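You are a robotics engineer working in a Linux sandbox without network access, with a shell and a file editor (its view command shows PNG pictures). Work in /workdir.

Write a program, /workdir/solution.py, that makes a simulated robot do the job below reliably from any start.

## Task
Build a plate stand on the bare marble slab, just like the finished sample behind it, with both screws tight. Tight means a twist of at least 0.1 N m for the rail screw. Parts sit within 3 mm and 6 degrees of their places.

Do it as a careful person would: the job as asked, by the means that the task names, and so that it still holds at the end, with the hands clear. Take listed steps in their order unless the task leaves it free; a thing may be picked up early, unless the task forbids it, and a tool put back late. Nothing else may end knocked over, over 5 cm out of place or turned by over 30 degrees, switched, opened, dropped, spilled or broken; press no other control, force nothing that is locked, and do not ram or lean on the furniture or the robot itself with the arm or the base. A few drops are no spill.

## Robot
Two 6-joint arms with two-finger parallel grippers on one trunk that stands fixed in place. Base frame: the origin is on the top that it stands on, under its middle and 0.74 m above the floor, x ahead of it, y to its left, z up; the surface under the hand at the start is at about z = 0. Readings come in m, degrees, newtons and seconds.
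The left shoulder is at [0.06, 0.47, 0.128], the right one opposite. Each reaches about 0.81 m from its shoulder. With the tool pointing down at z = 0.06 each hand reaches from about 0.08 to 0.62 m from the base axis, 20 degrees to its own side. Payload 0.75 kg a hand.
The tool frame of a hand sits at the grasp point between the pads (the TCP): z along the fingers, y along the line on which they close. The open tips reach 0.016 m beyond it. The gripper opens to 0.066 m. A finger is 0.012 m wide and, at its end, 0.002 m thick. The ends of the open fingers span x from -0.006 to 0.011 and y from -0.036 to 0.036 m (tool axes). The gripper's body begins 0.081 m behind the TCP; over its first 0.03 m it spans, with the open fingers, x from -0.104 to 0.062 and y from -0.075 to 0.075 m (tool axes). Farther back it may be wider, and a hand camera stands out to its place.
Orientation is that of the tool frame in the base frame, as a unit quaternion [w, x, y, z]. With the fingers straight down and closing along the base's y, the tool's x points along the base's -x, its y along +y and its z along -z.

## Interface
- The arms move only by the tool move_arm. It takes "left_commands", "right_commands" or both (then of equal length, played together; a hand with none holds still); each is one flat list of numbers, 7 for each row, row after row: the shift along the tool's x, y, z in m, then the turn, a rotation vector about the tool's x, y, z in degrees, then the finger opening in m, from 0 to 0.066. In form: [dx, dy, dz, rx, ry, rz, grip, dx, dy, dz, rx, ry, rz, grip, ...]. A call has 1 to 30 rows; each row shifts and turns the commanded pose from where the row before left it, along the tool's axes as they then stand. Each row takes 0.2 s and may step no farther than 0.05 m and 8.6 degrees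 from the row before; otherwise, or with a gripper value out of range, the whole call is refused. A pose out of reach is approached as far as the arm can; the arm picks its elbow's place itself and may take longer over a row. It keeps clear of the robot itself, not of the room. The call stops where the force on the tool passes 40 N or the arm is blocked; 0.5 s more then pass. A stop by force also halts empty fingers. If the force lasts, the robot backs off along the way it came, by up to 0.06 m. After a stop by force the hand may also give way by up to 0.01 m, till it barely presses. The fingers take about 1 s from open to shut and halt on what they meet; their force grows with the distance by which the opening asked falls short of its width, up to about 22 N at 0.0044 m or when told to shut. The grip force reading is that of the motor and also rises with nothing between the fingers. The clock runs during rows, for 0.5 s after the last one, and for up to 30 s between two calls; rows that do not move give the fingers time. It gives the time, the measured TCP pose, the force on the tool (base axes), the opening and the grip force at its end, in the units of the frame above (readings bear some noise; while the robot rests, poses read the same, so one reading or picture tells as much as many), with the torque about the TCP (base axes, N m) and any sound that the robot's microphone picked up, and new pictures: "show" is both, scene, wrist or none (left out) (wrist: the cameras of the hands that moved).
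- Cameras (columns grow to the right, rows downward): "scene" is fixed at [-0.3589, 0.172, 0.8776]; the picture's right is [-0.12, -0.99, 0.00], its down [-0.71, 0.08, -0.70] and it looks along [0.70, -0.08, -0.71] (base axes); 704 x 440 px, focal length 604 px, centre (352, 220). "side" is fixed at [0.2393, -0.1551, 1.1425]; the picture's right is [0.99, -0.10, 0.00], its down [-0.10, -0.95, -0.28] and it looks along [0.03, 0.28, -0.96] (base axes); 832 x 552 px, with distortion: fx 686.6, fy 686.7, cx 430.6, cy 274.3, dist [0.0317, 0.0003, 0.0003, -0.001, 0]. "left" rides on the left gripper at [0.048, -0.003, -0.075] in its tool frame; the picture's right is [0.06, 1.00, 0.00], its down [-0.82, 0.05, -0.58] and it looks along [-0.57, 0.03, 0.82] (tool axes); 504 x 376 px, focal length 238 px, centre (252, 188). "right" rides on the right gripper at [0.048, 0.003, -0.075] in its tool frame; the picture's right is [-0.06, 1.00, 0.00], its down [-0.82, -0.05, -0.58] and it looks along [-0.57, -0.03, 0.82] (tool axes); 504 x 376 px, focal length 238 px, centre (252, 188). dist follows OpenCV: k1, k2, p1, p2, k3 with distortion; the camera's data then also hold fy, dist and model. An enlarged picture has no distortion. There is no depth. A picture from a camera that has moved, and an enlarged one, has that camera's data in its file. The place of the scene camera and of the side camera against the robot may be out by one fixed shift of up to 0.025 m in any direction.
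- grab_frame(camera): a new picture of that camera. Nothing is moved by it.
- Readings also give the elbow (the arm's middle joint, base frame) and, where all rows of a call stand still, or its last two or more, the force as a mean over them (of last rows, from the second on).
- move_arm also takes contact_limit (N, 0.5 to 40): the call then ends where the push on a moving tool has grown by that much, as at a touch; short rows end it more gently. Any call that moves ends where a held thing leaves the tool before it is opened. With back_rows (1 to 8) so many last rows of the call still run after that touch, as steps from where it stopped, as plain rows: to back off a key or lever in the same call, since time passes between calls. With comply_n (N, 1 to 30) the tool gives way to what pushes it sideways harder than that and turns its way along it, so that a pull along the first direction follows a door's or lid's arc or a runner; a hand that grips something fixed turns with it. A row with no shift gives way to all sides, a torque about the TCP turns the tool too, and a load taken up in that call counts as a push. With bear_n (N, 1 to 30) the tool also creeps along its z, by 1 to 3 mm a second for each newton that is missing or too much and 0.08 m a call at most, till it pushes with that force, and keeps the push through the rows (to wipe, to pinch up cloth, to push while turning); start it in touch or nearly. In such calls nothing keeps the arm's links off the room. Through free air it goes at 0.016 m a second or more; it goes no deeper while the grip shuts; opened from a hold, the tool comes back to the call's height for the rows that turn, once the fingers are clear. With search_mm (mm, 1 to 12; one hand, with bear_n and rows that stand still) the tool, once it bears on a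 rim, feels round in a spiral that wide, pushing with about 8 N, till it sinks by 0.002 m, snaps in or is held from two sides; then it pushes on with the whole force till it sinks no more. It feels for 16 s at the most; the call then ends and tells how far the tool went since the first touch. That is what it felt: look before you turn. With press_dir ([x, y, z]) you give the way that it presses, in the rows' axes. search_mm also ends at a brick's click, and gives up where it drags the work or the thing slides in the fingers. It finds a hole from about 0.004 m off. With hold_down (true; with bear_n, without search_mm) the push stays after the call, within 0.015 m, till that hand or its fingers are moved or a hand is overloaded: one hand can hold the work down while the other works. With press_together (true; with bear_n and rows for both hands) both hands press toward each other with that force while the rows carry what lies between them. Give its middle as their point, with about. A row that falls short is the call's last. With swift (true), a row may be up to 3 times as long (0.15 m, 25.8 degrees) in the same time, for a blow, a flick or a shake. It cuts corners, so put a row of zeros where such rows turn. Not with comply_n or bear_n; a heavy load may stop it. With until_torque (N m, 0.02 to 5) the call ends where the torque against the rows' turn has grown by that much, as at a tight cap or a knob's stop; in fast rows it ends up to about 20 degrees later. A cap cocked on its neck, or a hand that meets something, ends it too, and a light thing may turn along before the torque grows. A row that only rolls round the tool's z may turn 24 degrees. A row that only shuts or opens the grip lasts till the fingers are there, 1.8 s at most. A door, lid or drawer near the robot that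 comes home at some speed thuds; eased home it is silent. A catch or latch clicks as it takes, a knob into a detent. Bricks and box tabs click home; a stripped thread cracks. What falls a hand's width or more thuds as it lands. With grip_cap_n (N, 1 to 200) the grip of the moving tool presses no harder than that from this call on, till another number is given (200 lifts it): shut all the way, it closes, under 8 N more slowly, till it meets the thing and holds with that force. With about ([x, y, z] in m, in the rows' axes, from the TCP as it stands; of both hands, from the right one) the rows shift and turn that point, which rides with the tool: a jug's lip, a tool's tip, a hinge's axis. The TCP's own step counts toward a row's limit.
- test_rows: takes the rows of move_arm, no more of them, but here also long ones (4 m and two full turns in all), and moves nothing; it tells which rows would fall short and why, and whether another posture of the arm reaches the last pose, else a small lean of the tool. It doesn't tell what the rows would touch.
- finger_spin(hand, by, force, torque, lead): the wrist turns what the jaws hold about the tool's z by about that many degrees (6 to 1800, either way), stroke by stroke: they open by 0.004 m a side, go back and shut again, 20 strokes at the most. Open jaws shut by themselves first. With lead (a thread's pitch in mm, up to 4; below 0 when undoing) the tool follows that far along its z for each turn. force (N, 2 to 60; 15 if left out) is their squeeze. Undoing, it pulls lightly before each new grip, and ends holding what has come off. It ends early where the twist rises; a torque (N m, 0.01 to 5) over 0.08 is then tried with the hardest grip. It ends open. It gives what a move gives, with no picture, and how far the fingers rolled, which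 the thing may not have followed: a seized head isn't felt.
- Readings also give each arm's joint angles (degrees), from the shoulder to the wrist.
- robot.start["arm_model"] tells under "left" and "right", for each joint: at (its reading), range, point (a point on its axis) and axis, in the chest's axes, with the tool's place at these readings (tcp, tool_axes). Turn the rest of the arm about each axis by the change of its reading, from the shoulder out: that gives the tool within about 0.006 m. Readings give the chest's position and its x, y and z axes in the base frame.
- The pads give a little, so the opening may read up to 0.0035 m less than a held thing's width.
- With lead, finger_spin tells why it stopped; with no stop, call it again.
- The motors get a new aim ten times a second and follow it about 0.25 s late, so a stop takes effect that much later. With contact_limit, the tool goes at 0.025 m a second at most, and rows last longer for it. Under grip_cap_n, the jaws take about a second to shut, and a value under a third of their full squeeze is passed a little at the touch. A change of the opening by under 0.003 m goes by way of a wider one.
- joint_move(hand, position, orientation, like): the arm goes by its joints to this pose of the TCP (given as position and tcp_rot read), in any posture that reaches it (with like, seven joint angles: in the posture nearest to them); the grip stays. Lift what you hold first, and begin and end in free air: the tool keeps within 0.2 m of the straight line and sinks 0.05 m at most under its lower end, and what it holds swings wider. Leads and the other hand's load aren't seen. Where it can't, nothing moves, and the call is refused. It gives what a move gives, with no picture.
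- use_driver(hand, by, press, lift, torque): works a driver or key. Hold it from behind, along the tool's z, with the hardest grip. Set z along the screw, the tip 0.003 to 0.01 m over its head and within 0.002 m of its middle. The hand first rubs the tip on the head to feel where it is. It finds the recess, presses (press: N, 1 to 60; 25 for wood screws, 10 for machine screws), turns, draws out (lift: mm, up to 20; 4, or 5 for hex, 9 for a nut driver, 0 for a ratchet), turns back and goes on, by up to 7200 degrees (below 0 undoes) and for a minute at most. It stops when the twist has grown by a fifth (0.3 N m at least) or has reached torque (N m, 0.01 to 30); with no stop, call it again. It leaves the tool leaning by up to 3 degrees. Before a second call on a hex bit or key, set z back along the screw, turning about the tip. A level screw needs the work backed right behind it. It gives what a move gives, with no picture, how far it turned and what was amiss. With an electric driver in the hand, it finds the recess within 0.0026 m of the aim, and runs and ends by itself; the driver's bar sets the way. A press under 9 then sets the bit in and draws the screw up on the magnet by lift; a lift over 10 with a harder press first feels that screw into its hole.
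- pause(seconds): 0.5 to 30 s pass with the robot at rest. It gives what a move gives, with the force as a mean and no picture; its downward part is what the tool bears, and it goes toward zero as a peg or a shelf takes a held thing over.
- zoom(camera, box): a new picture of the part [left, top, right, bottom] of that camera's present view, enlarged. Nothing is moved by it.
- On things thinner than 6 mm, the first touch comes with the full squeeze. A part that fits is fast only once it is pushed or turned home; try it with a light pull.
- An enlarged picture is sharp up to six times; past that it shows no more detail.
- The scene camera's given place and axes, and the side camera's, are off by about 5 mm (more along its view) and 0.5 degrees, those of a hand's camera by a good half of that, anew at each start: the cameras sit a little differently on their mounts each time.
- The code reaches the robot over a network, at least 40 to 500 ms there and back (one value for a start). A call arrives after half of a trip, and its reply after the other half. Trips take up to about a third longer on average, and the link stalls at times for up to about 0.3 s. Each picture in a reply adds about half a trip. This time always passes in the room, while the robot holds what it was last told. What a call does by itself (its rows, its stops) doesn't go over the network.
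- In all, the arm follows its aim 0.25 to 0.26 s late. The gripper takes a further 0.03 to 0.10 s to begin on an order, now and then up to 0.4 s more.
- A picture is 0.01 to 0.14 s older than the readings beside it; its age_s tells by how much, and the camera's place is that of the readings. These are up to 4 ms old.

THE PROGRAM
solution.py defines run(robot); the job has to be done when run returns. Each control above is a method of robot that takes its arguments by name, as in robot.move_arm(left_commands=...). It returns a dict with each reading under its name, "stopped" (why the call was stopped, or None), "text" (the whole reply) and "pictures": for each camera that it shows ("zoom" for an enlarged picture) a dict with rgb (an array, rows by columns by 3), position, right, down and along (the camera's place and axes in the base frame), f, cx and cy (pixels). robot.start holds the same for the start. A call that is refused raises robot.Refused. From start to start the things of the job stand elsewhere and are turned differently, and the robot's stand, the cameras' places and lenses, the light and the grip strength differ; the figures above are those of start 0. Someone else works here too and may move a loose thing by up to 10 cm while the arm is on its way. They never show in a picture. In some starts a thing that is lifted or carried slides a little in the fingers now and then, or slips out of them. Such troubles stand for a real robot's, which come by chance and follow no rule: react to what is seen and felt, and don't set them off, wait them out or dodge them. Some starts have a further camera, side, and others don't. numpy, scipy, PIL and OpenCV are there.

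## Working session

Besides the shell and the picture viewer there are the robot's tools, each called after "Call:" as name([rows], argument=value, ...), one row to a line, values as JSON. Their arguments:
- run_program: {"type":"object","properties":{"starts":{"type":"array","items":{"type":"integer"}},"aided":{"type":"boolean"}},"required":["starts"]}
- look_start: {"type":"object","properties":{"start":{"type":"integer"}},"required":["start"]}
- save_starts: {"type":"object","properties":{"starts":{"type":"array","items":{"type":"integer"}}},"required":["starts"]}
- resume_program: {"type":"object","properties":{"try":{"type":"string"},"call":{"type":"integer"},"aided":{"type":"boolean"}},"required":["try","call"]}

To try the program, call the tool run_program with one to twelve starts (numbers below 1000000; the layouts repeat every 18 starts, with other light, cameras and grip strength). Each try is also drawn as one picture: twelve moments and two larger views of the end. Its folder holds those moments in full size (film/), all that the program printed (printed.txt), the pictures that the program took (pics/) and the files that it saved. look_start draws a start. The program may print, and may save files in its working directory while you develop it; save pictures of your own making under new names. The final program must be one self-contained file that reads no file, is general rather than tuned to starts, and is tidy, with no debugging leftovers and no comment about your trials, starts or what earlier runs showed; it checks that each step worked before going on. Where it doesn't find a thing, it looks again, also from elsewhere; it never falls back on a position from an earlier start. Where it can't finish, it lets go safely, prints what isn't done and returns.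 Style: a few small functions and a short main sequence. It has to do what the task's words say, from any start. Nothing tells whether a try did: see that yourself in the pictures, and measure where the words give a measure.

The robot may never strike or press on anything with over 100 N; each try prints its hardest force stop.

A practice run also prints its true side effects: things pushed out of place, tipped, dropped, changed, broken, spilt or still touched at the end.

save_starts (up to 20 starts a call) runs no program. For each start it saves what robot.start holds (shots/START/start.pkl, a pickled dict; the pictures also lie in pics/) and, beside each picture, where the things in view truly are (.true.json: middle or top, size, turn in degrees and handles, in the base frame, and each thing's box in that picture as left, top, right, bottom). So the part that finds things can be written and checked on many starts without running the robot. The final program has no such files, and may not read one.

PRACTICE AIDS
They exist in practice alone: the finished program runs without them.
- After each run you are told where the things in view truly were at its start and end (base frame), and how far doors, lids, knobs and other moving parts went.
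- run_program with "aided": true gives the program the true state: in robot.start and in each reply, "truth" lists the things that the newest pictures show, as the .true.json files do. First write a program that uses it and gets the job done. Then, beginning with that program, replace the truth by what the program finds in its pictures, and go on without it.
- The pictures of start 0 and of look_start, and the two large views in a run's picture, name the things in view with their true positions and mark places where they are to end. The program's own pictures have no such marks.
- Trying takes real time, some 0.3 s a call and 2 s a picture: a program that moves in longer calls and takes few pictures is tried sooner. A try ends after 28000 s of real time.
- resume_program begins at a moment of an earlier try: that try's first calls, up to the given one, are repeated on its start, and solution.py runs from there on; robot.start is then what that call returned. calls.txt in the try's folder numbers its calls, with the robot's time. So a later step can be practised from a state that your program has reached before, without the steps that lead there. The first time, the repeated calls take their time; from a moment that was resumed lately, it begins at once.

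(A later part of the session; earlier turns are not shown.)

```bash
cd /workdir; cat src/c_things.py src/d_motion.py
```

```text
# ---------------------------------------------------------------- things

TABLE = SimpleNamespace(pose=np.eye(4), top=0.0)
ALL_ROUND = np.radians(np.arange(-180, 180, 15))


def cloud(low, high, step=0.005):
    """Points on the faces of a box."""
    sides = [np.linspace(a, b, int((b - a) / step) + 2) for a, b in zip(low, high)]
    points = np.stack(np.meshgrid(*sides), -1).reshape(-1, 3)
    return points[((points == low) | (points == high)).any(1)]


def solid(size, step=0.005):
    return cloud(np.multiply(size, (-0.5, -0.5, 0)), np.multiply(size, (0.5, 0.5, 1)), step)


def post(radius, height):
    rim = circle((0, 0, 0), radius, OTHER, int(radius / 0.001) + 3)[:, :3]
    return np.vstack([rim + (0, 0, z) for z in np.linspace(0, height, int(height / 0.005) + 2)])


def grip_at(point, pitch, depth=0.0):
    """A pose of the tool in a part's frame, facing its -y, that has the point between the pads."""
    return tool_pose(point, -90, pitch) @ shift(-PAD, 0, -depth)


class Thing:
    """Something to be seen and kept clear of. Its seat is its pose on its base: a thing, the arm or the table."""
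    base = seat = None
    sure, alias = 0.45, 0.0

    @property
    def pose(self):
        return self.base.pose @ self.seat

    @property
    def root(self):
        return self.base.root if isinstance(self.base, Thing) else self

    def settle(self, base, place):
        self.base, self.seat = base, inv(base.pose) @ place


class Slab(Thing):
    name, top, points = "slab", SLAB[2], solid(SLAB, 0.01)

    def edges(self, eye):
        ring = [facing(circle((0, RING_Y, z), radius, np.multiply((0.5, -1), way), 32), eye, way * side)
                for radius, way in ((0.029, 1), (0.026, -1)) for z, side in ((self.top, 1), (0.025, -1))]
        inserts = [circle((x, RAIL_Y + RAIL_END, self.top), 0.0052, (1, -0.5)) for x in RAIL_X]
        return np.vstack([rectangle(SLAB, self.top, DARK), *ring, *inserts])


class Block(Thing):
    """The block that the pegs and screws stand in at first."""
    name, top, points = "block", 0.0215, cloud((-0.042, -0.13, 0), (0.042, 0.095, 0.022))
    yaws, alias = np.radians(np.arange(0, 360, 2)), 0.036

    def __init__(self):
        self.slots = []

    def stock(self, part, x, y):
        part.base, part.seat = self, shift(x, y, 0.006)
        self.slots.append((part, part.seat))
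        return part

    @property
    def marks(self):
        return [(*slot[:2, 3], part.length + slot[2, 3] - 0.001, part.radius, part.surround) if part.base is self
                else (*slot[:2, 3], self.top, part.shank, LIGHT) for part, slot in self.slots]

    def edges(self, eye):
        return np.vstack([moved(above(part.edges, slot, self.top), slot)(eye) if part.base is self
                          else circle((*slot[:2, 3], self.top), part.shank + 0.0007, LIGHT)
                          for part, slot in self.slots])


class Part(Thing):
    """A part of the stand. Its foot meets the rim of its place at the height entry over its home on its support."""
    spins = turns = ALL_ROUND
    foot, swings, vantage, placed = (0, 0, 0), False, None, False

    def __init__(self, support, home):
        self.support, self.home = support, home

    @property
    def height(self):
        return apply(inv(self.support.pose @ self.home) @ self.pose, self.foot)[2]


class Beaker(Part):
    name, width, gap, entry, sure = "beaker", 0.0487, OPEN, 0.008, 0.2
    points, yaws = post(0.025, 0.085), [0]
    grips = [grip_at((0, 0, z), pitch) for z, pitch in ((0.05, 32), (0.05, 42), (0.06, 20))]
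    marks = [(0, 0, z, 0.025, WARM) for z in (0.085, 0.04, 0.001)]

    def edges(self, eye):
        wall = cylinder(eye, 0.0245, 0, 0.085, (0.5, 1), 0.0015)
        return np.vstack([wall[wall[:, 2] < 0.083], facing(circle((0, 0, 0.085), 0.025, DARK, 40), eye),
                          facing(circle((0, 0, 0.085), 0.025, OTHER, 40), eye, -1),
                          circle((0, 0, 0.085), 0.0218, LIGHT, 40)])


class Rail(Part):
    name, width, gap, entry, top, alias = "rail", 0.0216, 0.033, 0.014, RAIL[2], 0.038
    points, foot, swings, vantage = solid(RAIL), (0, -RAIL_END, 0), True, tool_pose((0, 0.085, 0.125), -90, 5)
    spins, turns, yaws = (0, np.pi), (0,), np.radians(np.arange(0, 180, 2))
    grips = [grip_at((0, y, 0.021 + abs(pitch) / 15000), pitch)
             for y in (0, 0.02, -0.02, 0.04, -0.04) for pitch in (12, 0, 25, -12, 40)]
    holes = [(y, 0.00515) for y in PEG_HOLES] + [(y, 0.0033) for y in (-RAIL_END, RAIL_END)]
    marks = [(0, y, RAIL[2], radius, LIGHT) for y, radius in holes]

    def edges(self, eye):
        return np.vstack([rectangle(RAIL, self.top, COLD), *(circle((0, y, self.top), r, WARM) for y, r in self.holes)])


class Screw(Part):
    name, width, gap, entry = "screw", 0.0098, 0.022, 0.022
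    length, radius, shank, surround = 0.032, 0.0055, 0.003, WARM
    points, turns, swings, vantage = post(0.0055, 0.032), (0,), True, tool_pose((0, 0, 0.062), -90)
    grips = [grip_at((0, 0, 0.03), pitch, 0.012) for pitch in (0, 15, -15, 30)]

    def edges(self, eye):
        return np.vstack([cylinder(eye, self.shank, 0, 0.024, WARM, 0.0006, 0.0015),
                          cylinder(eye, self.radius, 0.028, self.length, WARM, 0.0008, 0.001)])


class Peg(Part):
    name, width, gap, entry = "peg", 0.0086, 0.024, 0.015
    radius, shank, surround = 0.005, 0.005, DARK

    def __init__(self, support, home, length):
        super().__init__(support, home)
        self.length, self.points = length, post(self.radius, length)
        self.grips = [grip_at((0, 0, length - 0.015), pitch) for pitch in (25, 12, 0, 35, -15)]

    def edges(self, eye):
        return cylinder(eye, self.radius, 0, self.length, OTHER, 0.002)


# ---------------------------------------------------------------- moving among the things

FINGER_SECTIONS = np.array([(-0.081, -0.03, 0.025, 0.043), (-0.04, -0.015, 0.02, 0.026), (-0.02, -0.008, 0.014, 0.016),
                            (0, -0.006, 0.011, 0.007), (TIP, -0.006, 0.011, 0.003)])
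HAND_BODY = np.vstack([cloud((x0, -y, z0), (x1, y, z1), 0.012) for x0, x1, y, z0, z1 in (
    (-0.035, 0.025, 0.076, -0.11, -0.075), (0.02, 0.066, 0.016, -0.098, -0.066), (-0.105, 0, 0.028, -0.15, -0.081),
    (-0.035, 0.035, 0.04, -0.2, -0.11))])
ROBOT_BODY = np.vstack([post(0.05, 0.06), post(0.022, 0.17), post(0.1, 0.02) + SHOULDER * (1, 1, 0),
                        post(0.06, 0.1) + SHOULDER * (1, 1, 0)])
BEHIND_SLAB = np.vstack([cloud((x, -0.1, 0), (0.4, y, z), 0.01)
                         for x, y, z in ((0.235, 0.22, 0.02), (0.255, 0.38, 0.06), (0.265, 0.22, 0.13))])
HIGH, LOW, NEAR_BY = 0.135, 0.065, 0.05


def hand_points(opening):
    levels = np.linspace(-0.081, TIP, 17)
    sections = zip(*(np.interp(levels, FINGER_SECTIONS[:, 0], column) for column in FINGER_SECTIONS.T))
    finger = np.array([(x, opening / 2 + y, z) for z, x0, x1, thick in sections
                       for x in np.linspace(x0, x1, 5) for y in np.linspace(0, thick, 3)])
    return np.vstack([finger, finger * (1, -1, 1), HAND_BODY])


def clearance(room, body, tools):
    """The least distance between a body that rides on the tool and the room, up to 2 cm."""
    points = np.vstack([apply(tool, body) for tool in tools])
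    gap = room.query(points[points[:, 2] < 0.15], distance_upper_bound=0.02)[0].min(initial=0.02)
    return gap if points[:, 2].min() > 0 else 0.0


def reachable(tool):
    q = inverse(tool)
    return q is not None and q[2] > np.radians(34)


def within_reach(tool):
    """A pose, drawn toward the shoulder or away from it as far as is needed to reach it."""
    way = (SHOULDER - tool[:3, 3]) * [1, 1, 0]
    for part in sorted(np.arange(-0.6, 0.6, 0.01), key=abs):
        if reachable(pose(part * way) @ tool):
            return pose(part * way) @ tool
    raise Trouble("a pose is out of reach")


def raised(tool, body, level):
    lack = level - apply(tool, body)[:, 2].min()
    return within_reach(shift(z=lack) @ tool) if lack > 0 else tool


def backed_off(tool, level):
    """A pose, drawn back along the fingers till their tips are at a level, and no less than NEAR_BY."""
    return tool @ shift(z=min(-NEAR_BY, TIP + (level - tool[2, 3]) / tool[2, 2]))


class Bench:
    """The things on the table, and the arm among them."""

    def __init__(self, arm):
        self.arm, self.slab, self.block = arm, Slab(), Block()
        self.beaker = Beaker(self.slab, shift(0, RING_Y, SLAB[2]))
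        self.rails = [Rail(self.slab, shift(x, RAIL_Y, SLAB[2])) for x in RAIL_X[::-1]]
        self.screws, self.pegs = [], []
        for rail, length, x in zip(self.rails, (0.105, 0.065), (0.024, -0.024)):
            self.screws.append(self.block.stock(Screw(rail, shift(0, RAIL_END, -0.002)), x, -0.112))
            self.pegs += [self.block.stock(Peg(rail, shift(0, y, 0.005), length), x, 0.036 * (2 - k))
                          for k, y in enumerate(PEG_HOLES)]
        self.parts = [self.beaker, *self.rails, *self.screws, *self.pegs]

    @property
    def held(self):
        return next((part for part in self.parts if part.base is self.arm), None)

    def room(self, without=None):
        things = [thing for thing in (self.slab, self.block, *self.parts)
                  if thing is not without and thing.root.base is TABLE]
        behind = [apply(self.slab.pose, BEHIND_SLAB)] if self.slab.base else []
        return cKDTree(np.vstack([ROBOT_BODY, *behind, *(apply(thing.pose, thing.points) for thing in things)]))

    def travel(self, tool, lowest=0.0):
        """Goes up, across and down to a pose, no higher than is needed to pass over everything."""
        arm, part, room = self.arm, self.held, self.room()
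        body = (np.vstack([hand_points(part.width), apply(part.seat, part.points)]) if part
                else hand_points(max(arm.grip, arm.opening)))
        ways = []
        for level in np.arange(lowest, 0.19, 0.012):
            ends = [raised(end, body, level) for end in (arm.pose, tool)]
            path = [raised(step, body, level) for step in arm.sweep(*ends)]
            ways.append((min(clearance(room, body, path), 0.011), -level, path))
            if ways[-1][0] > 0.01:
                break
        path = max(ways, key=lambda way: way[:2])[2]
        for leg in (straight(arm.pose, path[0]), path, straight(path[-1], tool)):
            if norm(to_vector(inv(arm.pose) @ leg[-1]) / np.repeat([0.003, 0.02], 3)) > 1:
                arm.follow(leg)

    def strain(self, room, body, tool, others):
        """How awkward a pose is to work at, with the other poses that go with it; infinite if it can't be done."""
        if not all(map(reachable, [tool, *others])):
            return np.inf
        q = np.array([inverse(each) for each in [tool, *others]])
        gap = clearance(room, body, [tool, *others])
        if gap < 0.0025 or abs(q - q[0]).max() > 1.2:
            return np.inf
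        margin = np.minimum(q - JOINT_LOW, JOINT_HIGH - q).min()
        return (q[0, 3] / 0.8) ** 2 + (q[0, 5] / 2) ** 2 + 0.1 / (margin + 0.02) + (0.012 / gap) ** 2
```

```bash
cd /workdir; cat src/e_survey.py src/f_job.py; cat tmp/dev.py
```

```text
# ---------------------------------------------------------------- calibrating on the slab, and finding the parts

LOOSE = np.repeat([0.03, 0.1], 3)
FLAT = np.array([0.006, 0.006, 0.001, 0.005, 0.005, 0.05])
NEAR = np.array([0.002, 0.002, 0.001, 0.005, 0.005, 0.015])
SLAB_VIEWS = ((-90, 0, 0), (-75, 25, 0), (-60, 5, 22), (-50, 10, -25), (0, 0, 0), (20, 0, -20),
              (-125, 15, 10), (-165, 0, 15))
OVERVIEWS = [[tool_pose((x, y, 0.27), yaw) for y in ys] for x, yaw, ys in (
    (0.31, -90, (0.1, 0.25, 0.4, 0.55)), (0.22, -60, (0.15, 0.25, 0.35)), (0.42, -100, (0.2, 0.35, 0.5, 0.65)))]


def spot_slab(view):
    """Places where a view shows a pale, unwarm oblong of the slab's size."""
    area, cell, yaws = (-0.1, -0.45, 0.75, 0.45), 0.005, np.radians(np.arange(-40, 41, 4))
    drawn, valid = plan(view, 0.3 * np.log(view.bright + 0.01) - abs(view.warm) / (view.bright + 0.01), SLAB[2],
                        area, cell)
    scores = []
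    for yaw in yaws:
        x, y = kernel_grid(0.2, cell, yaw)
        beyond = np.maximum(abs(x) - SLAB[0] / 2, abs(y) - SLAB[1] / 2)
        inside, cover = patch_mean(drawn, valid, beyond < 0)
        outside, _ = patch_mean(drawn, valid, (beyond > 0) & (beyond < 0.025))
        scores.append((inside - outside) * np.clip(cover / 0.7, 0, 1))
    return [place for _, place in peaks(scores, yaws, area, cell, 2, 0.12)]


def find_slab(bench):
    for place, yaw in (((0.3, 0.17, 0.26), -90), ((0.24, 0.14, 0.26), -60), ((0.36, 0.2, 0.26), -110)):
        bench.travel(tool_pose(place, yaw), HIGH)
        view = bench.arm.look()
        fits = [Fit(view, bench.slab.edges, guess, LOOSE, (16, 16, 10, 6, 4, 2, 2)) for guess in spot_slab(view)]
        fits = [fit for fit in fits if fit.share > 0.6 and fit.count > 100]
        if fits:
            return min(fits, key=lambda fit: fit.pose[0, 3])
    raise Trouble("the slab was not found")


def calibrate(arm, fits, nominal):
    """Finds the joint offsets, camera mount and lean of the stand that bring all sightings of the slab to agree."""
    spread = np.r_[[0.01] * 2, [0.06] * 3, [0.003] * 3, [0.005] * 3, 0.004, 0.01, 0.01, 1, 1, 1]
    floor = np.diag(np.repeat([1.5e-4, 5e-4], 3) ** 2)
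    weights = [np.linalg.cholesky(inv(fit.doubt + floor)).T for fit in fits]

    def errors(x):
        arm.offsets, arm.mount = np.r_[0, x[:5]], nominal @ from_vector(x[5:11])
        arm.stand = pose(SHOULDER) @ from_vector([0, 0, *x[11:14], 0]) @ pose(-SHOULDER)
        back = inv(on_table(*x[14:]))
        return np.concatenate([w @ to_vector(back @ fit.pose) for w, fit in zip(weights, fits)] + [x / spread])

    start = np.r_[np.zeros(14), fits[-1].pose[:2, 3], heading(fits[-1].pose)]
    result = least_squares(errors, start, x_scale=np.minimum(spread, 0.03), max_nfev=6)
    result = least_squares(errors, result.x, x_scale=np.minimum(spread, 0.03), loss="cauchy", f_scale=2, max_nfev=6)
    misfit = np.sqrt(np.mean(errors(result.x) ** 2))
    return on_table(*result.x[14:]), misfit


def study_slab(bench):
    """Looks at the bare slab from many sides and calibrates the arm on it."""
    arm, nominal = bench.arm, bench.arm.mount
    for _ in range(3):
        fits = [find_slab(bench)]
        slab, misfit = calibrate(arm, fits, nominal)
        for yaw, pitch, roll in SLAB_VIEWS:
            ahead = 0.08 * abs(np.sin(np.radians(yaw)))
            bench.travel(within_reach(slab @ tool_pose((0, 0.02, 0.02), yaw, pitch, roll) @ shift(ahead, 0, -0.19)), HIGH)
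            fit = Fit(arm.look(), bench.slab.edges, slab, LOOSE, (16, 10, 6, 4, 2, 2))
            if fit.share > 0.6:
                fits.append(fit)
                slab, misfit = calibrate(arm, fits, nominal)
        if len(fits) >= len(SLAB_VIEWS) - 1 and misfit < 1.5:
            return bench.slab.settle(TABLE, slab)
    raise Trouble("the views of the slab do not agree")


def levelled(place):
    return on_table(*place[:2, 3], heading(place))


def refit(bench, view, thing, spread=NEAR, shifts=(0,)):
    """Corrects the place of a thing, with all that it stands on, from a view; tells whether it was seen there."""
    root = thing.root
    view = view.without(apply(part.pose, part.points) for part in bench.parts
                        if part is not thing and part.root.base and (part.root is not thing or thing is bench.slab))
    guess = levelled(root.seat) @ inv(root.seat) @ thing.pose
    fit = max((Fit(view, thing.edges, guess @ shift(0, y), spread) for y in shifts), key=lambda fit: fit.count)
    seen = fit.share > 0.45 and fit.count > 25
    if seen:
        root.seat = fit.pose @ inv(thing.pose) @ root.seat
    return seen


def is_free(bench, place, thing):
    """Whether a place is neither the sample's nor that of another thing of the same kind."""
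    x, y, _ = apply(inv(bench.slab.pose), place[:3, 3])
    twins = [part for part in bench.parts if part.name == thing.name and part.root.base is TABLE]
    return not (x > 0.24 and y < 0.22) and all(abs(apply(inv(twin.pose), place[:3, 3])[:2] / (0.02, 0.2)).max() > 1
                                               for twin in twins)


def survey(bench, things):
    """Finds things on the table, looking from one row of places and then from others."""
    for tools in OVERVIEWS:
        views = []
        for tool in tools:
            bench.arm.grip = OPEN
            bench.travel(within_reach(tool), HIGH)
            views.append(bench.arm.look())
        for thing in (thing for thing in things if not thing.base):
            for score, guess in spot(views, thing.marks, thing.yaws, 8):
                fit = max((Fit(view, thing.edges, guess, FLAT, (4, 3, 2, 2)) for view in views), key=lambda f: f.count)
                if score > thing.sure and fit.share > 0.4 and is_free(bench, guess, thing):
                    thing.settle(TABLE, levelled(fit.pose))
                    break
        if all(thing.base for thing in things):
            return
    raise Trouble("not found: " + ", ".join(thing.name for thing in things if not thing.base))


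# ---------------------------------------------------------------- taking a part

IN_HAND = np.array([0.003, 0.0003, 0.003, 0.005, 0.05, 0.005])
IN_HOLE = np.array([0.0008, 0.0008, 0.002, 0.04, 0.04, 0.02])


def sight(part, view, spread=IN_HOLE):
    """Corrects a part's seat on its base from a view; tells whether it was seen there."""
    fit = Fit(view, above(part.edges, part.seat, part.base.top), part.pose, spread, (8, 6, 4, 2, 2))
    if fit.share > 0.5:
        part.settle(part.base, fit.pose)
    return fit.share > 0.5


def placing(bench, part, grip, room):
    """The least awkward way to hold a part at its home with a grip: (strain, turn about its axis)."""
    body, options = hand_points(part.gap), []
    for angle in part.turns:
        tool = part.support.pose @ part.home @ turn(2, angle) @ grip
        others = [tool @ shift(z=-NEAR_BY), shift(z=part.entry + 0.03) @ tool]
        options.append((bench.strain(room, body, tool, others), angle))
    return min(options)


def choose_grip(bench, part):
    """The turn about its axis and the grip that make both taking and placing a part least awkward."""
    room, body, options = bench.room(without=part), hand_points(part.gap), []
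    for rank, grip in enumerate(part.grips):
        later = placing(bench, part, grip, room)[0] + 0.15 * rank
        for spin in part.spins if later < np.inf else ():
            tool = part.pose @ turn(2, spin) @ grip
            others = [tool @ shift(z=-NEAR_BY), tool @ shift(z=-NEAR_BY / 2), shift(z=0.05) @ tool]
            options.append((later + bench.strain(room, body, tool, others), spin, rank, [others[0], tool, others[2]]))
    for strain, spin, rank, tools in sorted(options, key=lambda option: option[0])[:40]:
        if strain < np.inf and bench.arm.can_reach(tools):
            return turn(2, spin), part.grips[rank]
    raise Trouble("the hand can't get at the " + part.name)


def locate(bench, part):
    """Corrects the place of a loose part from a new picture."""
    view, root = bench.arm.look(), part.root
    seen = refit(bench, view, root, FLAT, root.alias * np.array([0, 1, -1]))
    if seen and root is not part and part.name != "screw":
        seen = sight(part, view)
    if not seen:
        root.base = None
        raise Trouble("the " + part.name + " is not where it was")


def fetch(bench, part):
    """Takes up a part, after looking at it from afar and from near by."""
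    arm = bench.arm
    if not part.root.base:
        survey(bench, [part.root])
    spin, grip = choose_grip(bench, part)

    def grasp():
        return part.pose @ spin @ grip

    arm.grip = OPEN
    bench.travel(within_reach(backed_off(grasp(), HIGH)), HIGH - 0.02)
    locate(bench, part)
    if norm(arm.pose[:3, 3] - grasp()[:3, 3]) > NEAR_BY + 0.025:
        arm.grip = part.gap + 0.015 if part.gap < 0.05 else OPEN
        arm.move(grasp() @ shift(z=-NEAR_BY))
        locate(bench, part)
    arm.fingers(part.gap)
    arm.move(grasp() @ shift(z=-0.02), 0.6)
    arm.move(grasp(), 0.3)
    if norm(arm.miss(grasp(), (0, 0, 0))) > 0.0045:
        raise Trouble("the fingers met something beside the " + part.name)
    arm.fingers(0)
    if abs(arm.opening - part.width) > 0.002:
        raise Trouble("the fingers missed the " + part.name)
    part.settle(arm, part.pose @ spin)
    part.seat = pose(apply(part.seat, grip[:3, 3]) * (1, 0, 1)) @ inv(grip)
    arm.move(shift(z=0.025) @ arm.pose, 0.25, free=False)


# ---------------------------------------------------------------- putting it in its place

def inspect(part, view):
    """Finds how a part sits in the fingers, in which it may have swung or slid."""
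    seats = [shift(PAD) @ turn(1, angle) @ shift(-PAD) @ part.seat @ shift(z=-slide)
             for angle in (0, 0.07, -0.07, 0.15, -0.15) for slide in (0, 0.005)]
    model = above(part.edges, inv(part.support.pose) @ part.pose, part.support.top)
    fit, seat = max(((Fit(view, moved(model, seat), view.arm.pose, IN_HAND), seat) for seat in seats),
                    key=lambda pair: pair[0].count)
    if fit.share < 0.4:
        raise Trouble("the " + part.name + " is not seen in the fingers")
    part.settle(view.arm, fit.pose @ seat)


def lower(arm, part, target):
    """Lowers a part step by step till it is home or meets something; tells whether it has gone in."""
    arm.move(target(part.entry + 0.005), 0.4)
    for step, height in enumerate(np.linspace(part.entry - 0.005, -0.001, int(part.entry / 0.006) + 1)):
        arm.move(target(height), 0.2, free=False)
        if part.swings and step == 0:
            inspect(part, arm.look())
        if part.height > height + 0.0028:
            break
    return part.height < part.entry - 0.005


def insert(bench, part):
    """Brings the held part into its place, trying a little farther round each time that it lands on the rim."""
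    arm, nudge = bench.arm, np.eye(4)
    angle = placing(bench, part, inv(part.seat), bench.room())[1]

    def target(height):
        return part.support.pose @ part.home @ shift(z=height) @ nudge @ turn(2, angle) @ inv(part.seat)

    bench.travel(target(part.entry + 0.022), LOW)
    for attempt in range(16):
        view = arm.look()
        inspect(part, view)
        refit(bench, view, part.support)
        nudge = turn(2, 2.4 * attempt) @ shift(0.0004 * np.sqrt(max(attempt - 1, 0))) @ turn(2, -2.4 * attempt)
        if lower(arm, part, target):
            return
        arm.move(shift(z=0.015) @ arm.pose, 0.4)
    raise Trouble("the " + part.name + " does not go into its place")


def check(bench, part):
    """Looks at a part that was put in its place; gives how it stands relative to its home."""
    arm = bench.arm
    if part.vantage is not None:
        arm.grip = OPEN
        bench.travel(within_reach(part.support.pose @ part.home @ part.vantage))
    view = arm.look()
    refit(bench, view, part.support)
    if not sight(part, view, np.maximum(IN_HOLE, 0.002)):
        raise Trouble("the " + part.name + " is not seen in its place")
    return inv(part.home) @ part.seat


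def release(bench, part):
    """Lets go of a part and looks whether it is home."""
    arm = bench.arm
    arm.fingers(part.gap)
    part.base, part.seat = part.support, part.home
    arm.move(arm.pose @ shift(z=-0.02), 0.4, free=False)
    arm.grip = min(OPEN, part.gap + 0.015)
    arm.move(arm.pose @ shift(z=0.02 - NEAR_BY))
    if norm(check(bench, part)[:3, 3]) > 0.003:
        raise Trouble("the " + part.name + " is not home")
    part.placed = True


# ---------------------------------------------------------------- screws

def seize(bench, screw, x, roll):
    """Shuts the fingertips on a screw's head, which then lies x off the hand's axis, with the wrist rolled so far."""
    arm, head = bench.arm, apply(screw.support.pose, (0, RAIL_END, RAIL[2]))
    yaw = np.degrees(np.arctan2(*(head - SHOULDER)[1::-1])) + roll
    tool = tool_pose(head, yaw) @ shift(-x, 0, -TIP - 0.0018)
    arm.grip = 0.019
    bench.travel(shift(z=0.016) @ tool)
    arm.move(tool, 0.3, free=False)
    arm.fingers(0)
    return abs(arm.opening - screw.width) < 0.001


def tighten(bench, screw):
    """Turns a screw down in long strokes, then in short ones till it has withstood the twist three times."""
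    arm, met, firm = bench.arm, 0, 0
    for _ in range(32):
        if met < 1:
            met += seize(bench, screw, 0, 150) and "torque" in (arm.roll(300, 24, until_torque=0.06) or "")
        else:
            firm += seize(bench, screw, PAD, 20) and "torque" in (arm.roll(36, 4, PAD, until_torque=0.1) or "")
        arm.fingers(0.019)
        arm.move(shift(z=0.015) @ arm.pose, 0.5, free=False)
        if not arm.anchored:
            arm.anchor()
        screw.seat = shift(0, RAIL_END, max(-0.008, screw.seat[2, 3] - 0.0008))
        check(bench, screw)
        if firm == 3:
            return
    raise Trouble("a screw does not get tight")


# ---------------------------------------------------------------- the job

def back_off(bench):
    """Gets the hand into free air after something went wrong."""
    arm, part = bench.arm, bench.held
    if part and arm.opening < part.width - 0.003:
        part.base = part = None
    if not part:
        arm.fingers(min(OPEN, arm.opening + 0.012))
    arm.move(shift(z=0.03) @ arm.pose, 0.4, free=False)
    arm.anchor()


def mount(bench, part):
    """Takes a part to its place, going back over a step that did not work."""
    for tries_left in range(3, -1, -1):
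        try:
            if not part.placed and part.base is not bench.arm:
                fetch(bench, part)
            if not part.placed:
                insert(bench, part)
                release(bench, part)
            if part.name == "screw":
                tighten(bench, part)
            return
        except Trouble as trouble:
            if not tries_left:
                raise
            print("Trying again:", trouble)
            back_off(bench)


def run(robot):
    try:
        park_right_arm(robot)
        bench = Bench(Arm(robot))
        study_slab(bench)
        survey(bench, [bench.beaker, *bench.rails, bench.block])
        for part in bench.parts:
            mount(bench, part)
        bench.travel(OVERVIEWS[0][2], HIGH)
    except Trouble as trouble:
        print("Not done:", trouble)


# ======== development tracing
import pickle, time, traceback
np.set_printoptions(suppress=True, linewidth=220, precision=1)
DEV = SimpleNamespace(calls=0, log=[], fits=[], states={}, trace=open('trace.txt', 'w'), truth=[], bench=None, stats=[], tag='', taps=0, first=0, stack=[])
def T(*a): print(DEV.calls, *a, file=DEV.trace, flush=True)
def mm(v): return (np.array(v) * 1000).round(1)
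def vec(M): e = to_vector(M); return np.r_[e[:3] * 1000, np.degrees(e[3:])].round(1)
class Spy:
    def __init__(s, robot):
        s.r = robot; s.start = robot.start; s.Refused = robot.Refused; DEV.truth = robot.start.get('truth', [])
    def __getattr__(s, name):
        def call(**k):
            try: r = getattr(s.r, name)(**k)
            except Exception as e:
                T('REFUSED', name, e); raise
            DEV.calls += 1
            if r.get('truth'): DEV.truth = r['truth']
            DEV.log.append((name, k, {a: b for a, b in r.items() if a != 'pictures'}))
            extra = [l for l in r['text'].split('\n') if not l.startswith(('clock', 'left_', 'right_', 'chest', 'left joints allow', 'every row'))]
            if extra: T('   !', name, ' / '.join(extra)[:260], 'F', r.get('left_ft_force'))
            return r
        return call
def nearest(part):
    c = [t for t in DEV.truth if part.name in t['name'].split()[-1]]
    if not c or not DEV.bench.slab.base or part.root.base is None: return ''
    p = apply(DEV.W, part.pose[:3, 3]); t = min(c, key=lambda t: norm(np.array(t['centre'][:2]) - p[:2]))
    return 'true %s z%s tilt %s yaw %s' % (mm(t['centre'][:2]), mm(t['foot_top_z']), t['tilt'], t['yaw'])
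def save_state(b):
    things = [b.slab, b.block, *b.parts]; a = b.arm
    code = lambda base: None if base is None else 'T' if base is TABLE else 'A' if base is a else things.index(base)
    DEV.states[DEV.calls] = dict(arm={k: np.array(getattr(a, k)).tolist() for k in ('offsets', 'mount', 'stand', 'trim', 'aim', 'grip')}, W=DEV.W.tolist(),
                                 things=[(code(t.base), None if t.seat is None else t.seat.tolist(), getattr(t, 'placed', False)) for t in things])
def wrap(name, before=None, after=None, owner=None):
    f = getattr(owner, name) if owner else globals()[name]
    def g(*a, **k):
        if before: before(*a, **k)
        DEV.stack.append(name)
        try: r = f(*a, **k)
        except Trouble as e:
            if not hasattr(e, 'told'): e.told = 1; T('TROUBLE in', name, ':', e); DEV.stats.append('!%d' % DEV.calls)
            raise
        finally: DEV.stack.pop()
        if after: after(r, *a, **k)
        return r
    setattr(owner, name, g) if owner else globals().__setitem__(name, g)
def fit_done(r, fit, view, model, guess, *a, **k):
    DEV.fits.append(dict(call=view.call, where='/'.join(DEV.stack[-2:]), edges=np.float32(model(inv(fit.placed)[:3, 3])), clear=np.packbits(view.clear) if 'refit' in DEV.stack[-1:] else None, placed=fit.placed, count=fit.count, share=fit.share, guess=inv(view.camera) @ guess))
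    DEV.last = fit
def view_made(r, view, arm, picture): view.call = DEV.calls; DEV.log[-1][2]['view'] = dict(camera=view.camera, f=view.f, centre=view.centre, mount=arm.mount, opening=arm.opening, q=arm.q)
def slab_known(r, b):
    DEV.bench = b; a = b.arm; DEV.W = np.eye(4); T('calibrated', np.degrees(a.offsets), vec(b.slab.pose), 'misfit %.2f n %d' % DEV.misfit)
def surveyed(r, b, things):
    T('survey', *['%s %s' % (t.name, vec(t.pose)[[0, 1, 5]]) for t in things])
    c = [t for t in DEV.truth if t['name'] == 'rail screw']
    if len(things) > 1 and c: DEV.W = shift(*(0.35, 0) if np.mean([t['centre'][0] for t in c]) > 0.15 else (0.25, 0.05 * (c[0]['centre'][1] > 0.14))) @ inv(b.slab.pose)
def mounting(b, part): DEV.bench = b; save_state(b); DEV.taps = 0; T('=== mount', part.name, b.parts.index(part))
def moved_arm(r, arm, tool, *a, **k):
    p = DEV.bench and DEV.bench.held
    if p and DEV.stack[-1:] == ['lower']:
        H = inv(p.support.pose @ p.home); T('     to', mm(apply(H @ tool @ p.seat, p.foot) - p.foot), 'at', mm(apply(H @ p.pose, p.foot) - p.foot), 'F', arm.reply['left_ft_force'], 'op', mm(arm.opening))
def lowered(r, arm, part, target): DEV.taps += 1; T('   lower', r, mm(part.height))
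def refitted(r, b, view, thing, *a):
    f = max(DEV.fits[-(3 if len(a) > 1 else 1):], key=lambda f: f['count'])
    T('   refit', thing.name, r, f['count'], '%.2f' % f['share'], vec(inv(f['guess']) @ f['placed']))
def inspecting(part, view): DEV.seat = part.seat
def inspected(r, part, view):
    f = max([f for f in DEV.fits if f['call'] == view.call and 'inspect' in f['where']], key=lambda f: f['count'])
    T('   in hand', f['count'], '%.2f' % f['share'], vec(inv(DEV.seat) @ part.seat), nearest(part))
def sighted(r, part, view, *a): T('   sight', r, DEV.last.count, '%.2f' % DEV.last.share, vec(inv(part.home) @ part.seat if part.base is part.support else part.seat), nearest(part))
def chosen(r, b, part): T('   grip', [k for k, G in enumerate(part.grips) if G is r[1]], 'q', np.degrees(inverse(part.pose @ r[0] @ r[1])))
wrap('__init__', after=fit_done, owner=Fit); wrap('__init__', after=view_made, owner=View)
wrap('calibrate', after=lambda r, arm, fits, n: setattr(DEV, 'misfit', (r[1], len(fits))))
wrap('study_slab', after=slab_known); wrap('survey', after=surveyed)
wrap('mount', mounting, lambda r, b, p: DEV.stats.append(p.name[0] + str(DEV.taps)))
wrap('lower', after=lowered); wrap('refit', after=refitted); wrap('inspect', inspecting, inspected); wrap('sight', after=sighted); wrap('move', after=moved_arm, owner=Arm); wrap('check')
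wrap('choose_grip', after=chosen)
wrap('locate')
wrap('fetch', after=lambda r, b, p: T('   holding op', mm(b.arm.opening), b.arm.reply['left_gripper_force']))
wrap('insert'); wrap('release'); wrap('back_off'); wrap('tighten', lambda b, p: save_state(b))
wrap('seize', after=lambda r, b, s, x, roll: T('   seize', r, mm(apply(inv(b.arm.pose), apply(s.support.pose, (0, RAIL_END, RAIL[2])))), 'op', mm(b.arm.opening), 'Fz', b.arm.reply['left_ft_force'][2]))
wrap('roll', after=lambda r, arm, *a, **k: T('   roll', a, 'q5 %.0f' % np.degrees(arm.q[5]), 'Tz', arm.reply['left_wrist_torque'][2], 'Fz', arm.reply['left_ft_force'][2], 'op', mm(arm.opening)), owner=Arm)
real_run = run
def resumed(robot):
    arm = Arm.__new__(Arm); arm.robot, arm.anchored = robot, True
    for k, v in ST['arm'].items(): setattr(arm, k, np.array(v) if k != 'grip' else v)
    arm.take(robot.start); b = Bench(arm); things = [b.slab, b.block, *b.parts]; DEV.W = np.array(ST['W']); DEV.bench = b
    for t, (base, seat, placed) in zip(things, ST['things']):
        t.base = None if base is None else TABLE if base == 'T' else arm if base == 'A' else things[base]
        t.seat = None if seat is None else np.array(seat); t.placed = placed
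    return b
def run(robot):
    t0 = time.time(); robot = Spy(robot)
    try: experiment(robot) if 'experiment' in globals() else real_run(robot)
    except Exception: T(traceback.format_exc()); print(traceback.format_exc()[-400:])
    print(' '.join(DEV.stats), '| %d calls %.0f s' % (DEV.calls, time.time() - t0))
    pickle.dump(dict(log=DEV.log, fits=DEV.fits, states=DEV.states), open('log.pkl', 'wb'))
```

```bash
cd /workdir; cat tmp/show.py; cat tmp/state.py | cut -c1-300; cat tmp/off.py; ls runs; ls tmp; sed -n 1,400p runs/022_start0/trace.txt | cut -c1-200 | sed -n 30,175p
```

```text
#!/usr/bin/env python3
"""show.py RUN cols scale call[:where][@x,y,w] ... -> tmp/a.png with the best fit of each kind in these calls"""
import sys,pickle,glob,numpy as np,cv2
exec(open('/workdir/tmp/off.py').read().split('def load(')[0])
def view_of(run,d,call,base=0):
    f=sorted(glob.glob(f'/workdir/runs/{run}/pics/*_left.png')); calls=[i+1 for i,l in enumerate(d['log']) if 'view' in l[2]]
    f=f[len(f)-len(calls)+calls.index(call)]
    m=d['log'][call-1][2]['view']; rgb=cv2.imread(f)[:,:,::-1]
    arm=SimpleNamespace(q=m['q'],opening=m['opening'],mount=m['mount'],pose=m['camera']@inv(m['mount'])); arm.tool_at=lambda q:arm.pose
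    v=View(arm,dict(rgb=rgb,f=m['f'],cx=m['centre'][0]+.5,cy=m['centre'][1]+.5)); v.raw=rgb; return v
exec('def draw'+open('/workdir/tmp/off.py').read().split('def draw')[1].split('def commands')[0])
if __name__=='__main__':
    ims=[]; run=sys.argv[1]; k0=float(sys.argv[3])
    for a in sys.argv[4:]:
        if '/' in a: run,a=a.split('/')
        run=glob.glob(f'/workdir/runs/{run}*')[0].split('/')[-1]
        d=pickle.load(open(f'/workdir/runs/{run}/log.pkl','rb'))
        a,_,box=a.partition('@'); call,_,where=a.partition(':'); call=int(call); v=view_of(run,d,call); best={}
        k=k0
        if box: x,y,w=map(int,box.split(',')); k=k0*504/w
        for f in d['fits']:
            if f['call']==call and where in f['where'] and f['count']>=best.get(f['where'],f)['count']: best[f['where']]=f
        im=draw(v,k=k,gamma=.85)
        c0=v.clear
        for f in best.values():
            v.clear=c0 if f.get('clear') is None else np.unpackbits(f['clear'])[:c0.size].reshape(c0.shape); im=draw(v,f['placed'],lambda e:f['edges'],k=k,im=im)
        if box: im=im[max(0,int((y-w*.373)*k)):int((y+w*.373)*k),max(0,int((x-w/2)*k)):int((x+w/2)*k)].copy()
        cv2.putText(im,run[:3]+' '+str(call),(4,16),0,.6,(0,255,255),2); ims.append(im)
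    sheet(ims,int(sys.argv[2]))
#!/usr/bin/env python3
"""state.py RUN -> tmp/st.py with the calibration of that run"""
import sys,pickle,numpy as np
d=pickle.load(open(f'/workdir/runs/{sys.argv[1]}/log.pkl','rb'))
open('/workdir/tmp/st.py','w').write('ST = '+repr({k:np.array(d[k]).tolist() for k in ('offsets','mount','stand','slab')})+'''
def resumed(robot, grip):
    arm = Arm.__new__(Arm); arm.robot = robot; arm.trim = np.zeros((2, 6)); arm.grip = grip
    arm.offsets, arm.mount, arm.stand = (np.array(ST[k]) for k in ('offsets', 'mount', 'stand'))
    arm.take(robot.start); arm.aim = arm.q + joint_lag(arm.q)[0]
    return arm, np.array(ST['slab'])
''')
import sys,pickle; sys.path.insert(0,'/workdir')
import numpy as np,cv2
exec(open('/workdir/src/a_base.py').read())
import glob
for f in sorted(glob.glob('/workdir/src/[b-y]_*.py')): exec(compile(open(f).read(),f,'exec'))
np.set_printoptions(suppress=True,linewidth=200,precision=2)
Arm.anchor=lambda s:None
def load(run):
    d=pickle.load(open(f'/workdir/runs/{run}/log.pkl','rb'))
    class R: start=d['start']
    arm=Arm(R); arm.nominal=arm.mount; views=[]
    for i,(n,k,r) in enumerate(d['log']):
        if 'left_position' in r: arm.take(r)
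        if 'left' in r.get('pictures',{}):
            v=View(arm,r['pictures']['left']); v.raw=r['pictures']['left']['rgb']; v.truth=r.get('truth'); v.i=i+1; v.opening=arm.opening; views.append(v)
    if d.get('offsets') is not None: arm.offsets,arm.mount,arm.stand=d['offsets'],d['mount'],d.get('stand',np.eye(4))
    return d,arm,views
def draw(v,placed=None,model=None,k=2,im=None,col=None,gamma=1):
    if im is None: im=cv2.resize((255*(v.raw[:,:,::-1]/255.)**gamma).astype('u1'),None,fx=k,fy=k,interpolation=cv2.INTER_CUBIC)
    if model is None: return im
    E=model(inv(placed)[:3,3]); vis,found,seen,n=find_edges(v,placed,E,2)
    at=v.pixels(apply(placed,E[:,:3])); good=found&(norm(seen-at,axis=1)<1)
    for p,a,g in zip((at+.5)*k-.5,vis,good):
        if abs(p).max()<4000: cv2.circle(im,tuple((p*8).astype(int)),9,col or ((0,255,0) if g else (0,0,255) if a else (255,0,0)),-1,cv2.LINE_AA,3)
    return im
def sheet(ims,cols,out='/workdir/tmp/a.png'):
    H=max(i.shape[0] for i in ims);W=max(i.shape[1] for i in ims)
    ims=[np.pad(i if i.ndim==3 else np.dstack([i]*3),((0,H-i.shape[0]),(0,W-i.shape[1]),(0,0))) for i in ims]
    while len(ims)%cols: ims.append(np.zeros_like(ims[0]))
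    cv2.imwrite(out,np.vstack([np.hstack(ims[i:i+cols]) for i in range(0,len(ims),cols)]))
def commands(d):
    t=read_tool(d['start']); C=tool_pose(t[:3,3]+[0,0,.004],0); out=[]
    global JOINT_LOW
    JOINT_LOW=JOINT_LOW-.3
    for n,k,r in d['log']:
        if n=='move_arm' and 'left_commands' in k:
            for x in np.reshape(k['left_commands'],(-1,7)): C=C@from_vector(np.r_[x[:3],np.radians(x[3:6])])
        if n=='joint_move': w,x,y,z=k['orientation']; C=pose(k['position'],Rotation.from_quat([x,y,z,w]).as_matrix())
        out.append(C)
    return out
def load7(s):
    d,arm,views=load(f'007_start{s}'); arm.offsets,arm.mount,arm.stand,slab=pickle.load(open('/workdir/tmp/cal8.pkl','rb'))[s]
    return d,arm,views,slab
def vec(M): e=to_vector(M); return np.r_[e[:3]*1000,np.degrees(e[3:])].round(2)
def bundle(V,make,x,scale,reaches=(4,3,2,2)):
    """make(x,eye)->edges in world; fits x over views"""
    x=np.array(x,float)
    for reach in reaches:
        rows=[]
        for v in V:
            C=v.camera; eye=C[:3,3]; E=make(x,eye); vis,fo,seen,n=find_edges(v,inv(C),E,reach)
            if fo.sum()>5: rows.append((v,inv(C),eye,len(E),fo,seen[fo],n[fo]))
        def err(x):
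            out=[]
            for v,P,eye,N,fo,seen,n in rows:
                E=make(x,eye); out.append(((v.pixels(apply(P,E[fo,:3]))-seen)*n).sum(1))
            return np.concatenate(out)
        x=least_squares(err,x,loss='cauchy',f_scale=.4,x_scale=scale,diff_step=None).x
    return x,err(x)
002_start0
003_start0
003_start5
004_start0
004_start13
004_start9
005_start0
006_start1
006_start10
007_start0
007_start1
007_start12
007_start13
007_start15
007_start16
007_start2
007_start9
008_start0
009_start2
009_start9
010_start2
011_start2
012_start2
013_start2
014_start0
015_start0
016_start0
017_start0
018_start0
019_start0
020_start9
021_start0
022_start0
022_start4
022_start9
a.png
an1.py
an10.py
an11.py
an12.py
an13.py
an14.py
an15.py
an16.py
an17.py
an18.py
an19.py
an2.py
an20.py
an21.py
an22.py
an23.py
an24.py
an25.py
an3.py
an4.py
an5.py
an6.py
an7.py
an8.py
an9.py
b.png
build.sh
cal.pkl
cal7.pkl
cal8.pkl
d14.pkl
d16.pkl
dev.py
e1.py
e2.py
e3.py
e4.py
e5.py
ef.py
f0.png
f5.png
kin.py
meas.py
mont.py
off.py
plot.py
pnp0.pkl
pnp5.pkl
recal.py
sheet.py
sheet0.png
sheet1.png
sheet2.png
sheet2.py
show.py
st.py
state.py
t_plan.py
t_spot.py
72      to [-0.  0.  9.] at [-0.1  0.5  8.9] F [1.1, -1.4, 1.9] op 21.4
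73    in hand 145 0.92 [ 0.  -0.3 -0.3 -0.1 -0.  -0. ] true [392.  30.] z[25. 46.] tilt 0 yaw -90.0
74      to [-0.  0.  4.] at [-0.5  0.2  5.1] F [2.2, -2.4, 2.6] op 21.4
75      to [-0.  0. -1.] at [-0.1  0.5  0.3] F [-0.5, -0.5, 8.2] op 21.4
75    lower True 0.3
80    refit slab True 163 0.87 [-0.1 -0.4  0.5 -0.1 -0.1 -0. ]
80    sight True 214 0.91 [-0.3  0.3  0.1 -0.   0.1  0.2] true [392.  30.] z[18. 38.] tilt 0 yaw -90.0
80 === mount rail 2
81    grip [0] q [ 20.1  14.3 113.9  15.1  48.8 -80.7]
84    refit rail True 157 0.93 [ 1.3 -1.   0.8  0.   0.   0.1]
86    refit rail True 159 0.95 [-0.1 -0.   0.8 -0.   0.  -0.1]
91    holding op 21.4 22.1
95    in hand 123 0.84 [-0.1  0.3  0.3  0.1 -0.  -0.1] true [308.  30.] z[52. 72.] tilt 0 yaw 90.0
95    refit slab False 12 0.67 [ 0.1  0.  -0.   0.  -0.   0. ]
96      to [-0.  0. 19.] at [ 0.2  0.8 17.5] F [0.5, -1.1, 1.9] op 21.4
97      to [-0.  0.  9.] at [-0.3  0.8  6.6] F [-1.4, 2.0, 1.3] op 21.4
98    in hand 133 0.90 [ 0.  -0.1 -0.1 -0.1 -0.  -0. ] true [308.  30.] z[24. 45.] tilt 0 yaw 90.0
99      to [-0. -0.  4.] at [0.3 0.3 2.6] F [0.2, -0.9, 2.2] op 21.4
100      to [-0. -0. -1.] at [ 0.5  0.1 -0.3] F [-0.6, 1.6, 7.2] op 21.4
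100    lower True -0.3
105    refit slab True 169 0.90 [-0.1  0.3  0.2 -0.  -0.  -0. ]
105    sight True 209 0.89 [ 0.3 -0.3  0.3  0.   0.6 -0.1] true [309.  30.] z[18. 38.] tilt 0 yaw 90.0
105 === mount screw 3
106    grip [0] q [ 46.7   3.8 122.   -0.   54.2 150.1]
109    refit block True 398 0.61 [-0.3 -0.9  1.1  0.1 -0.1 -0.2]
114    holding op 9.9 22.1
118    in hand 28 0.41 [-0.5 -1.  -1.2 -2.1  0.3  0. ] true [391. 134.] z[57. 89.] tilt 2 yaw -90.0
118    refit rail True 123 0.86 [ 0.3  0.   0.5 -0.   0.   0. ]
119      to [-0.  0. 27.] at [-0.2  0.1 26.9] F [-6.5, 6.5, -1.8] op 9.9
120      to [-0. -0. 17.] at [ 1.2 -0.9 17.9] F [0.9, -1.6, 3.6] op 9.9
121 TROUBLE in inspect : the screw is not seen in the fingers
125    in hand 30 0.52 [-0.2 -0.2 -0.8  0.4  0.2  0. ] true [392. 133.] z[60. 93.] tilt 2 yaw -90.0
125    refit rail True 125 0.87 [-0.1  0.2  0.7 -0.1 -0.   0.1]
126      to [-0. -0. 27.] at [ 0.8 -1.5 27.1] F [0.7, -1.3, 2.5] op 9.9
127      to [-0.  0. 17.] at [ 0.7 -0.9 18.6] F [1.6, -1.9, 2.8] op 9.9
128 TROUBLE in inspect : the screw is not seen in the fingers
133    in hand 29 0.55 [-0.  -0.1  1.1 -1.4  0.1 -0. ] true [391. 135.] z[61. 93.] tilt 1 yaw -90.0
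133    refit rail True 129 0.92 [-0.5 -0.1  0.4 -0.  -0.   0.1]
134      to [-0.  0. 27.] at [ 0.4  0.2 27.8] F [1.3, -0.3, 3.3] op 9.9
135      to [ 0.  0. 17.] at [ 1.2 -0.9 18.3] F [1.7, -0.5, 2.7] op 9.9
136    in hand 15 0.41 [ 0.1 -2.4 -0.2 -4.4  0.  -0. ] true [391. 134.] z[32. 65.] tilt 2 yaw -90.0
137      to [ 0.  0. 11.] at [ 0.5 -1.7 11.8] F [-6.2, 7.0, -0.7] op 9.9
138      to [-0.  0.  5.] at [ 0.3 -1.4  5.7] F [0.4, -2.0, 2.8] op 9.9
139      to [ 0.  0. -1.] at [ 1.3 -0.9 -0.3] F [0.4, -0.9, 4.3] op 9.9
139    lower True -0.3
145    refit rail True 196 0.90 [ 0.4 -0.3  0.4 -0.  -0.  -0.1]
145    sight True 25 0.51 [ 0.7  0.   0.4 -0.   0.5  0. ] true [392. 134.] z[16. 48.] tilt 0 yaw -90.0
149    seize True [-0.6  0.8 17.3] op 9.7 Fz 3.4
150    roll (300, 24) q5 -153 Tz 0.04 Fz 4.6 op 9.7
155    refit rail True 201 0.92 [-0.1  0.1  0.4 -0.  -0.   0.1]
155    sight False 22 0.45 [ 0.   0.  -0.4  0.   0.   0. ] true [392. 134.] z[15. 47.] tilt 0 yaw -29.0
155 TROUBLE in check : the screw is not seen in its place
162    seize True [ 1.3  1.1 17.2] op 9.9 Fz 7.0
163    roll (300, 24) q5 -153 Tz -0.01 Fz 5.2 op 9.9
167    refit rail True 200 0.92 [-0.6  0.6  0.4  0.  -0.   0.2]
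167    sight True 27 0.73 [ 0.8 -0.1 -1.5  0.1  0.5  0. ] true [391. 134.] z[14. 46.] tilt 0 yaw 32.0
171    seize True [ 1.2  0.9 17.1] op 9.7 Fz 2.9
172    ! move_arm stopped in row 13 (left hand): the torque grew by the amount asked; the commanded pose is now the measured one F [-0.3, -0.8, 1.0]
172    roll (300, 24) q5 -148 Tz -0.1 Fz 1.0 op 9.7
178    refit rail True 186 0.86 [-0.8 -0.4  0.5 -0.1 -0.   0.2]
178    sight True 27 0.73 [ 0.5  0.3 -2.7 -0.1  0.7 -0. ] true [390. 135.] z[13. 45.] tilt 0 yaw 98.0
182    seize True [ 3.5 -0.7 16.2] op 9.9 Fz 8.1
183    ! move_arm stopped in row 10 (left hand): the torque grew by the amount asked; the commanded pose is now the measured one F [0.9, -1.9, 1.6]
183    roll (36, 4, 0.004) q5 -17 Tz -0.1 Fz 1.6 op 9.9
188    refit rail True 204 0.94 [-0.   0.3  0.5 -0.   0.  -0.1]
188    sight True 20 0.54 [ 0.3  0.1 -3.4 -0.1  0.3 -0. ] true [390. 135.] z[13. 45.] tilt 0 yaw 66.0
191    seize True [ 3.8 -0.6 16.3] op 9.9 Fz 2.9
192    roll (36, 4, 0.004) q5 -19 Tz 0.05 Fz 6.3 op 9.9
196    refit rail True 201 0.92 [ 0.5 -0.2  0.5 -0.  -0.  -0.4]
196    sight True 23 0.62 [-0.4 -0.2 -4.3  0.2 -0.2 -0. ] true [390. 135.] z[13. 45.] tilt 0 yaw 32.0
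199    seize True [ 4.5 -0.1 16.2] op 9.9 Fz 6.0
200    ! move_arm stopped in row 10 (left hand): the torque grew by the amount asked; the commanded pose is now the measured one F [1.0, -1.8, 2.3]
200    roll (36, 4, 0.004) q5 -13 Tz -0.1 Fz 2.3 op 9.9
205    refit rail True 198 0.91 [ 0.4 -0.1  0.5 -0.1  0.  -0.1]
205    sight True 26 0.70 [-0.6 -0.3 -4.6  0.3 -0.5  0. ] true [390. 135.] z[13. 45.] tilt 0 yaw 3.0
208    seize True [ 4.   0.1 16.3] op 9.9 Fz 10.8
209    roll (36, 4, 0.004) q5 -19 Tz 0.12 Fz 9.2 op 9.9
213    refit rail True 197 0.90 [-0.1  0.3  0.6  0.  -0.  -0.1]
213    sight True 18 0.86 [-0.7 -0.2 -4.6  0.2 -0.5  0. ] true [390. 135.] z[13. 45.] tilt 0 yaw -31.0
216    seize True [ 3.7  0.3 16. ] op 9.9 Fz 8.0
217    ! move_arm stopped in row 10 (left hand): the torque grew by the amount asked; the commanded pose is now the measured one F [2.0, -1.7, 2.3]
217    roll (36, 4, 0.004) q5 -17 Tz -0.07 Fz 2.3 op 9.9
222    refit rail True 201 0.92 [ 0.1 -0.2  0.5 -0.  -0.   0. ]
222    sight True 19 0.90 [-0.7 -0.4 -5.2  0.3 -0.4  0. ] true [390. 135.] z[13. 45.] tilt 0 yaw -64.0
222 === mount screw 4
223    grip [0] q [ 55.    1.6 124.6  -0.1  53.8   8.3]
227    refit block True 153 0.67 [-0.7  1.1  0.5 -0.   0.1 -0. ]
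232    holding op 9.9 21.6
236    in hand 28 0.41 [-0.4 -0.8 -1.  -1.7  0.2  0. ] true [308. 134.] z[60. 93.] tilt 2 yaw 60.0
236    refit rail True 123 0.88 [-0.8  0.3 -0.  -0.1 -0.   0.5]
237      to [-0. -0. 27.] at [-1.2  0.1 25.3] F [0.2, -0.6, 2.6] op 9.9
238      to [-0.  0. 17.] at [-0.1 -3.  20.8] F [0.9, -2.6, 10.5] op 9.9
239 TROUBLE in inspect : the screw is not seen in the fingers
244 TROUBLE in inspect : the screw is not seen in the fingers
249 TROUBLE in inspect : the screw is not seen in the fingers
254 TROUBLE in inspect : the screw is not seen in the fingers
```

View /workdir/start0/pics/000_scene.png

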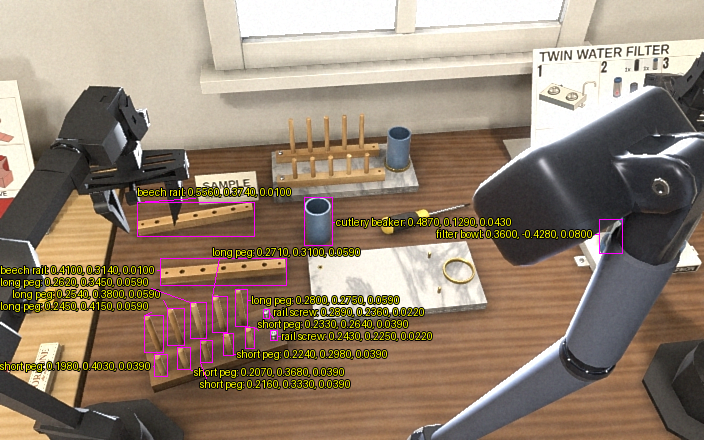

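```bash
cd /workdir; python3 tmp/show.py 022_start0 3 1.2 118:inspect@252,100,120 121:inspect@252,100,120 125:inspect@252,100,120 145:sight 236:inspect@252,100,120 244:inspect@252,100,120; python3 - <<'E'
import cv2; print(cv2.imread('/workdir/tmp/a.png').shape)
E
```

```text
(902, 1815, 3)
```

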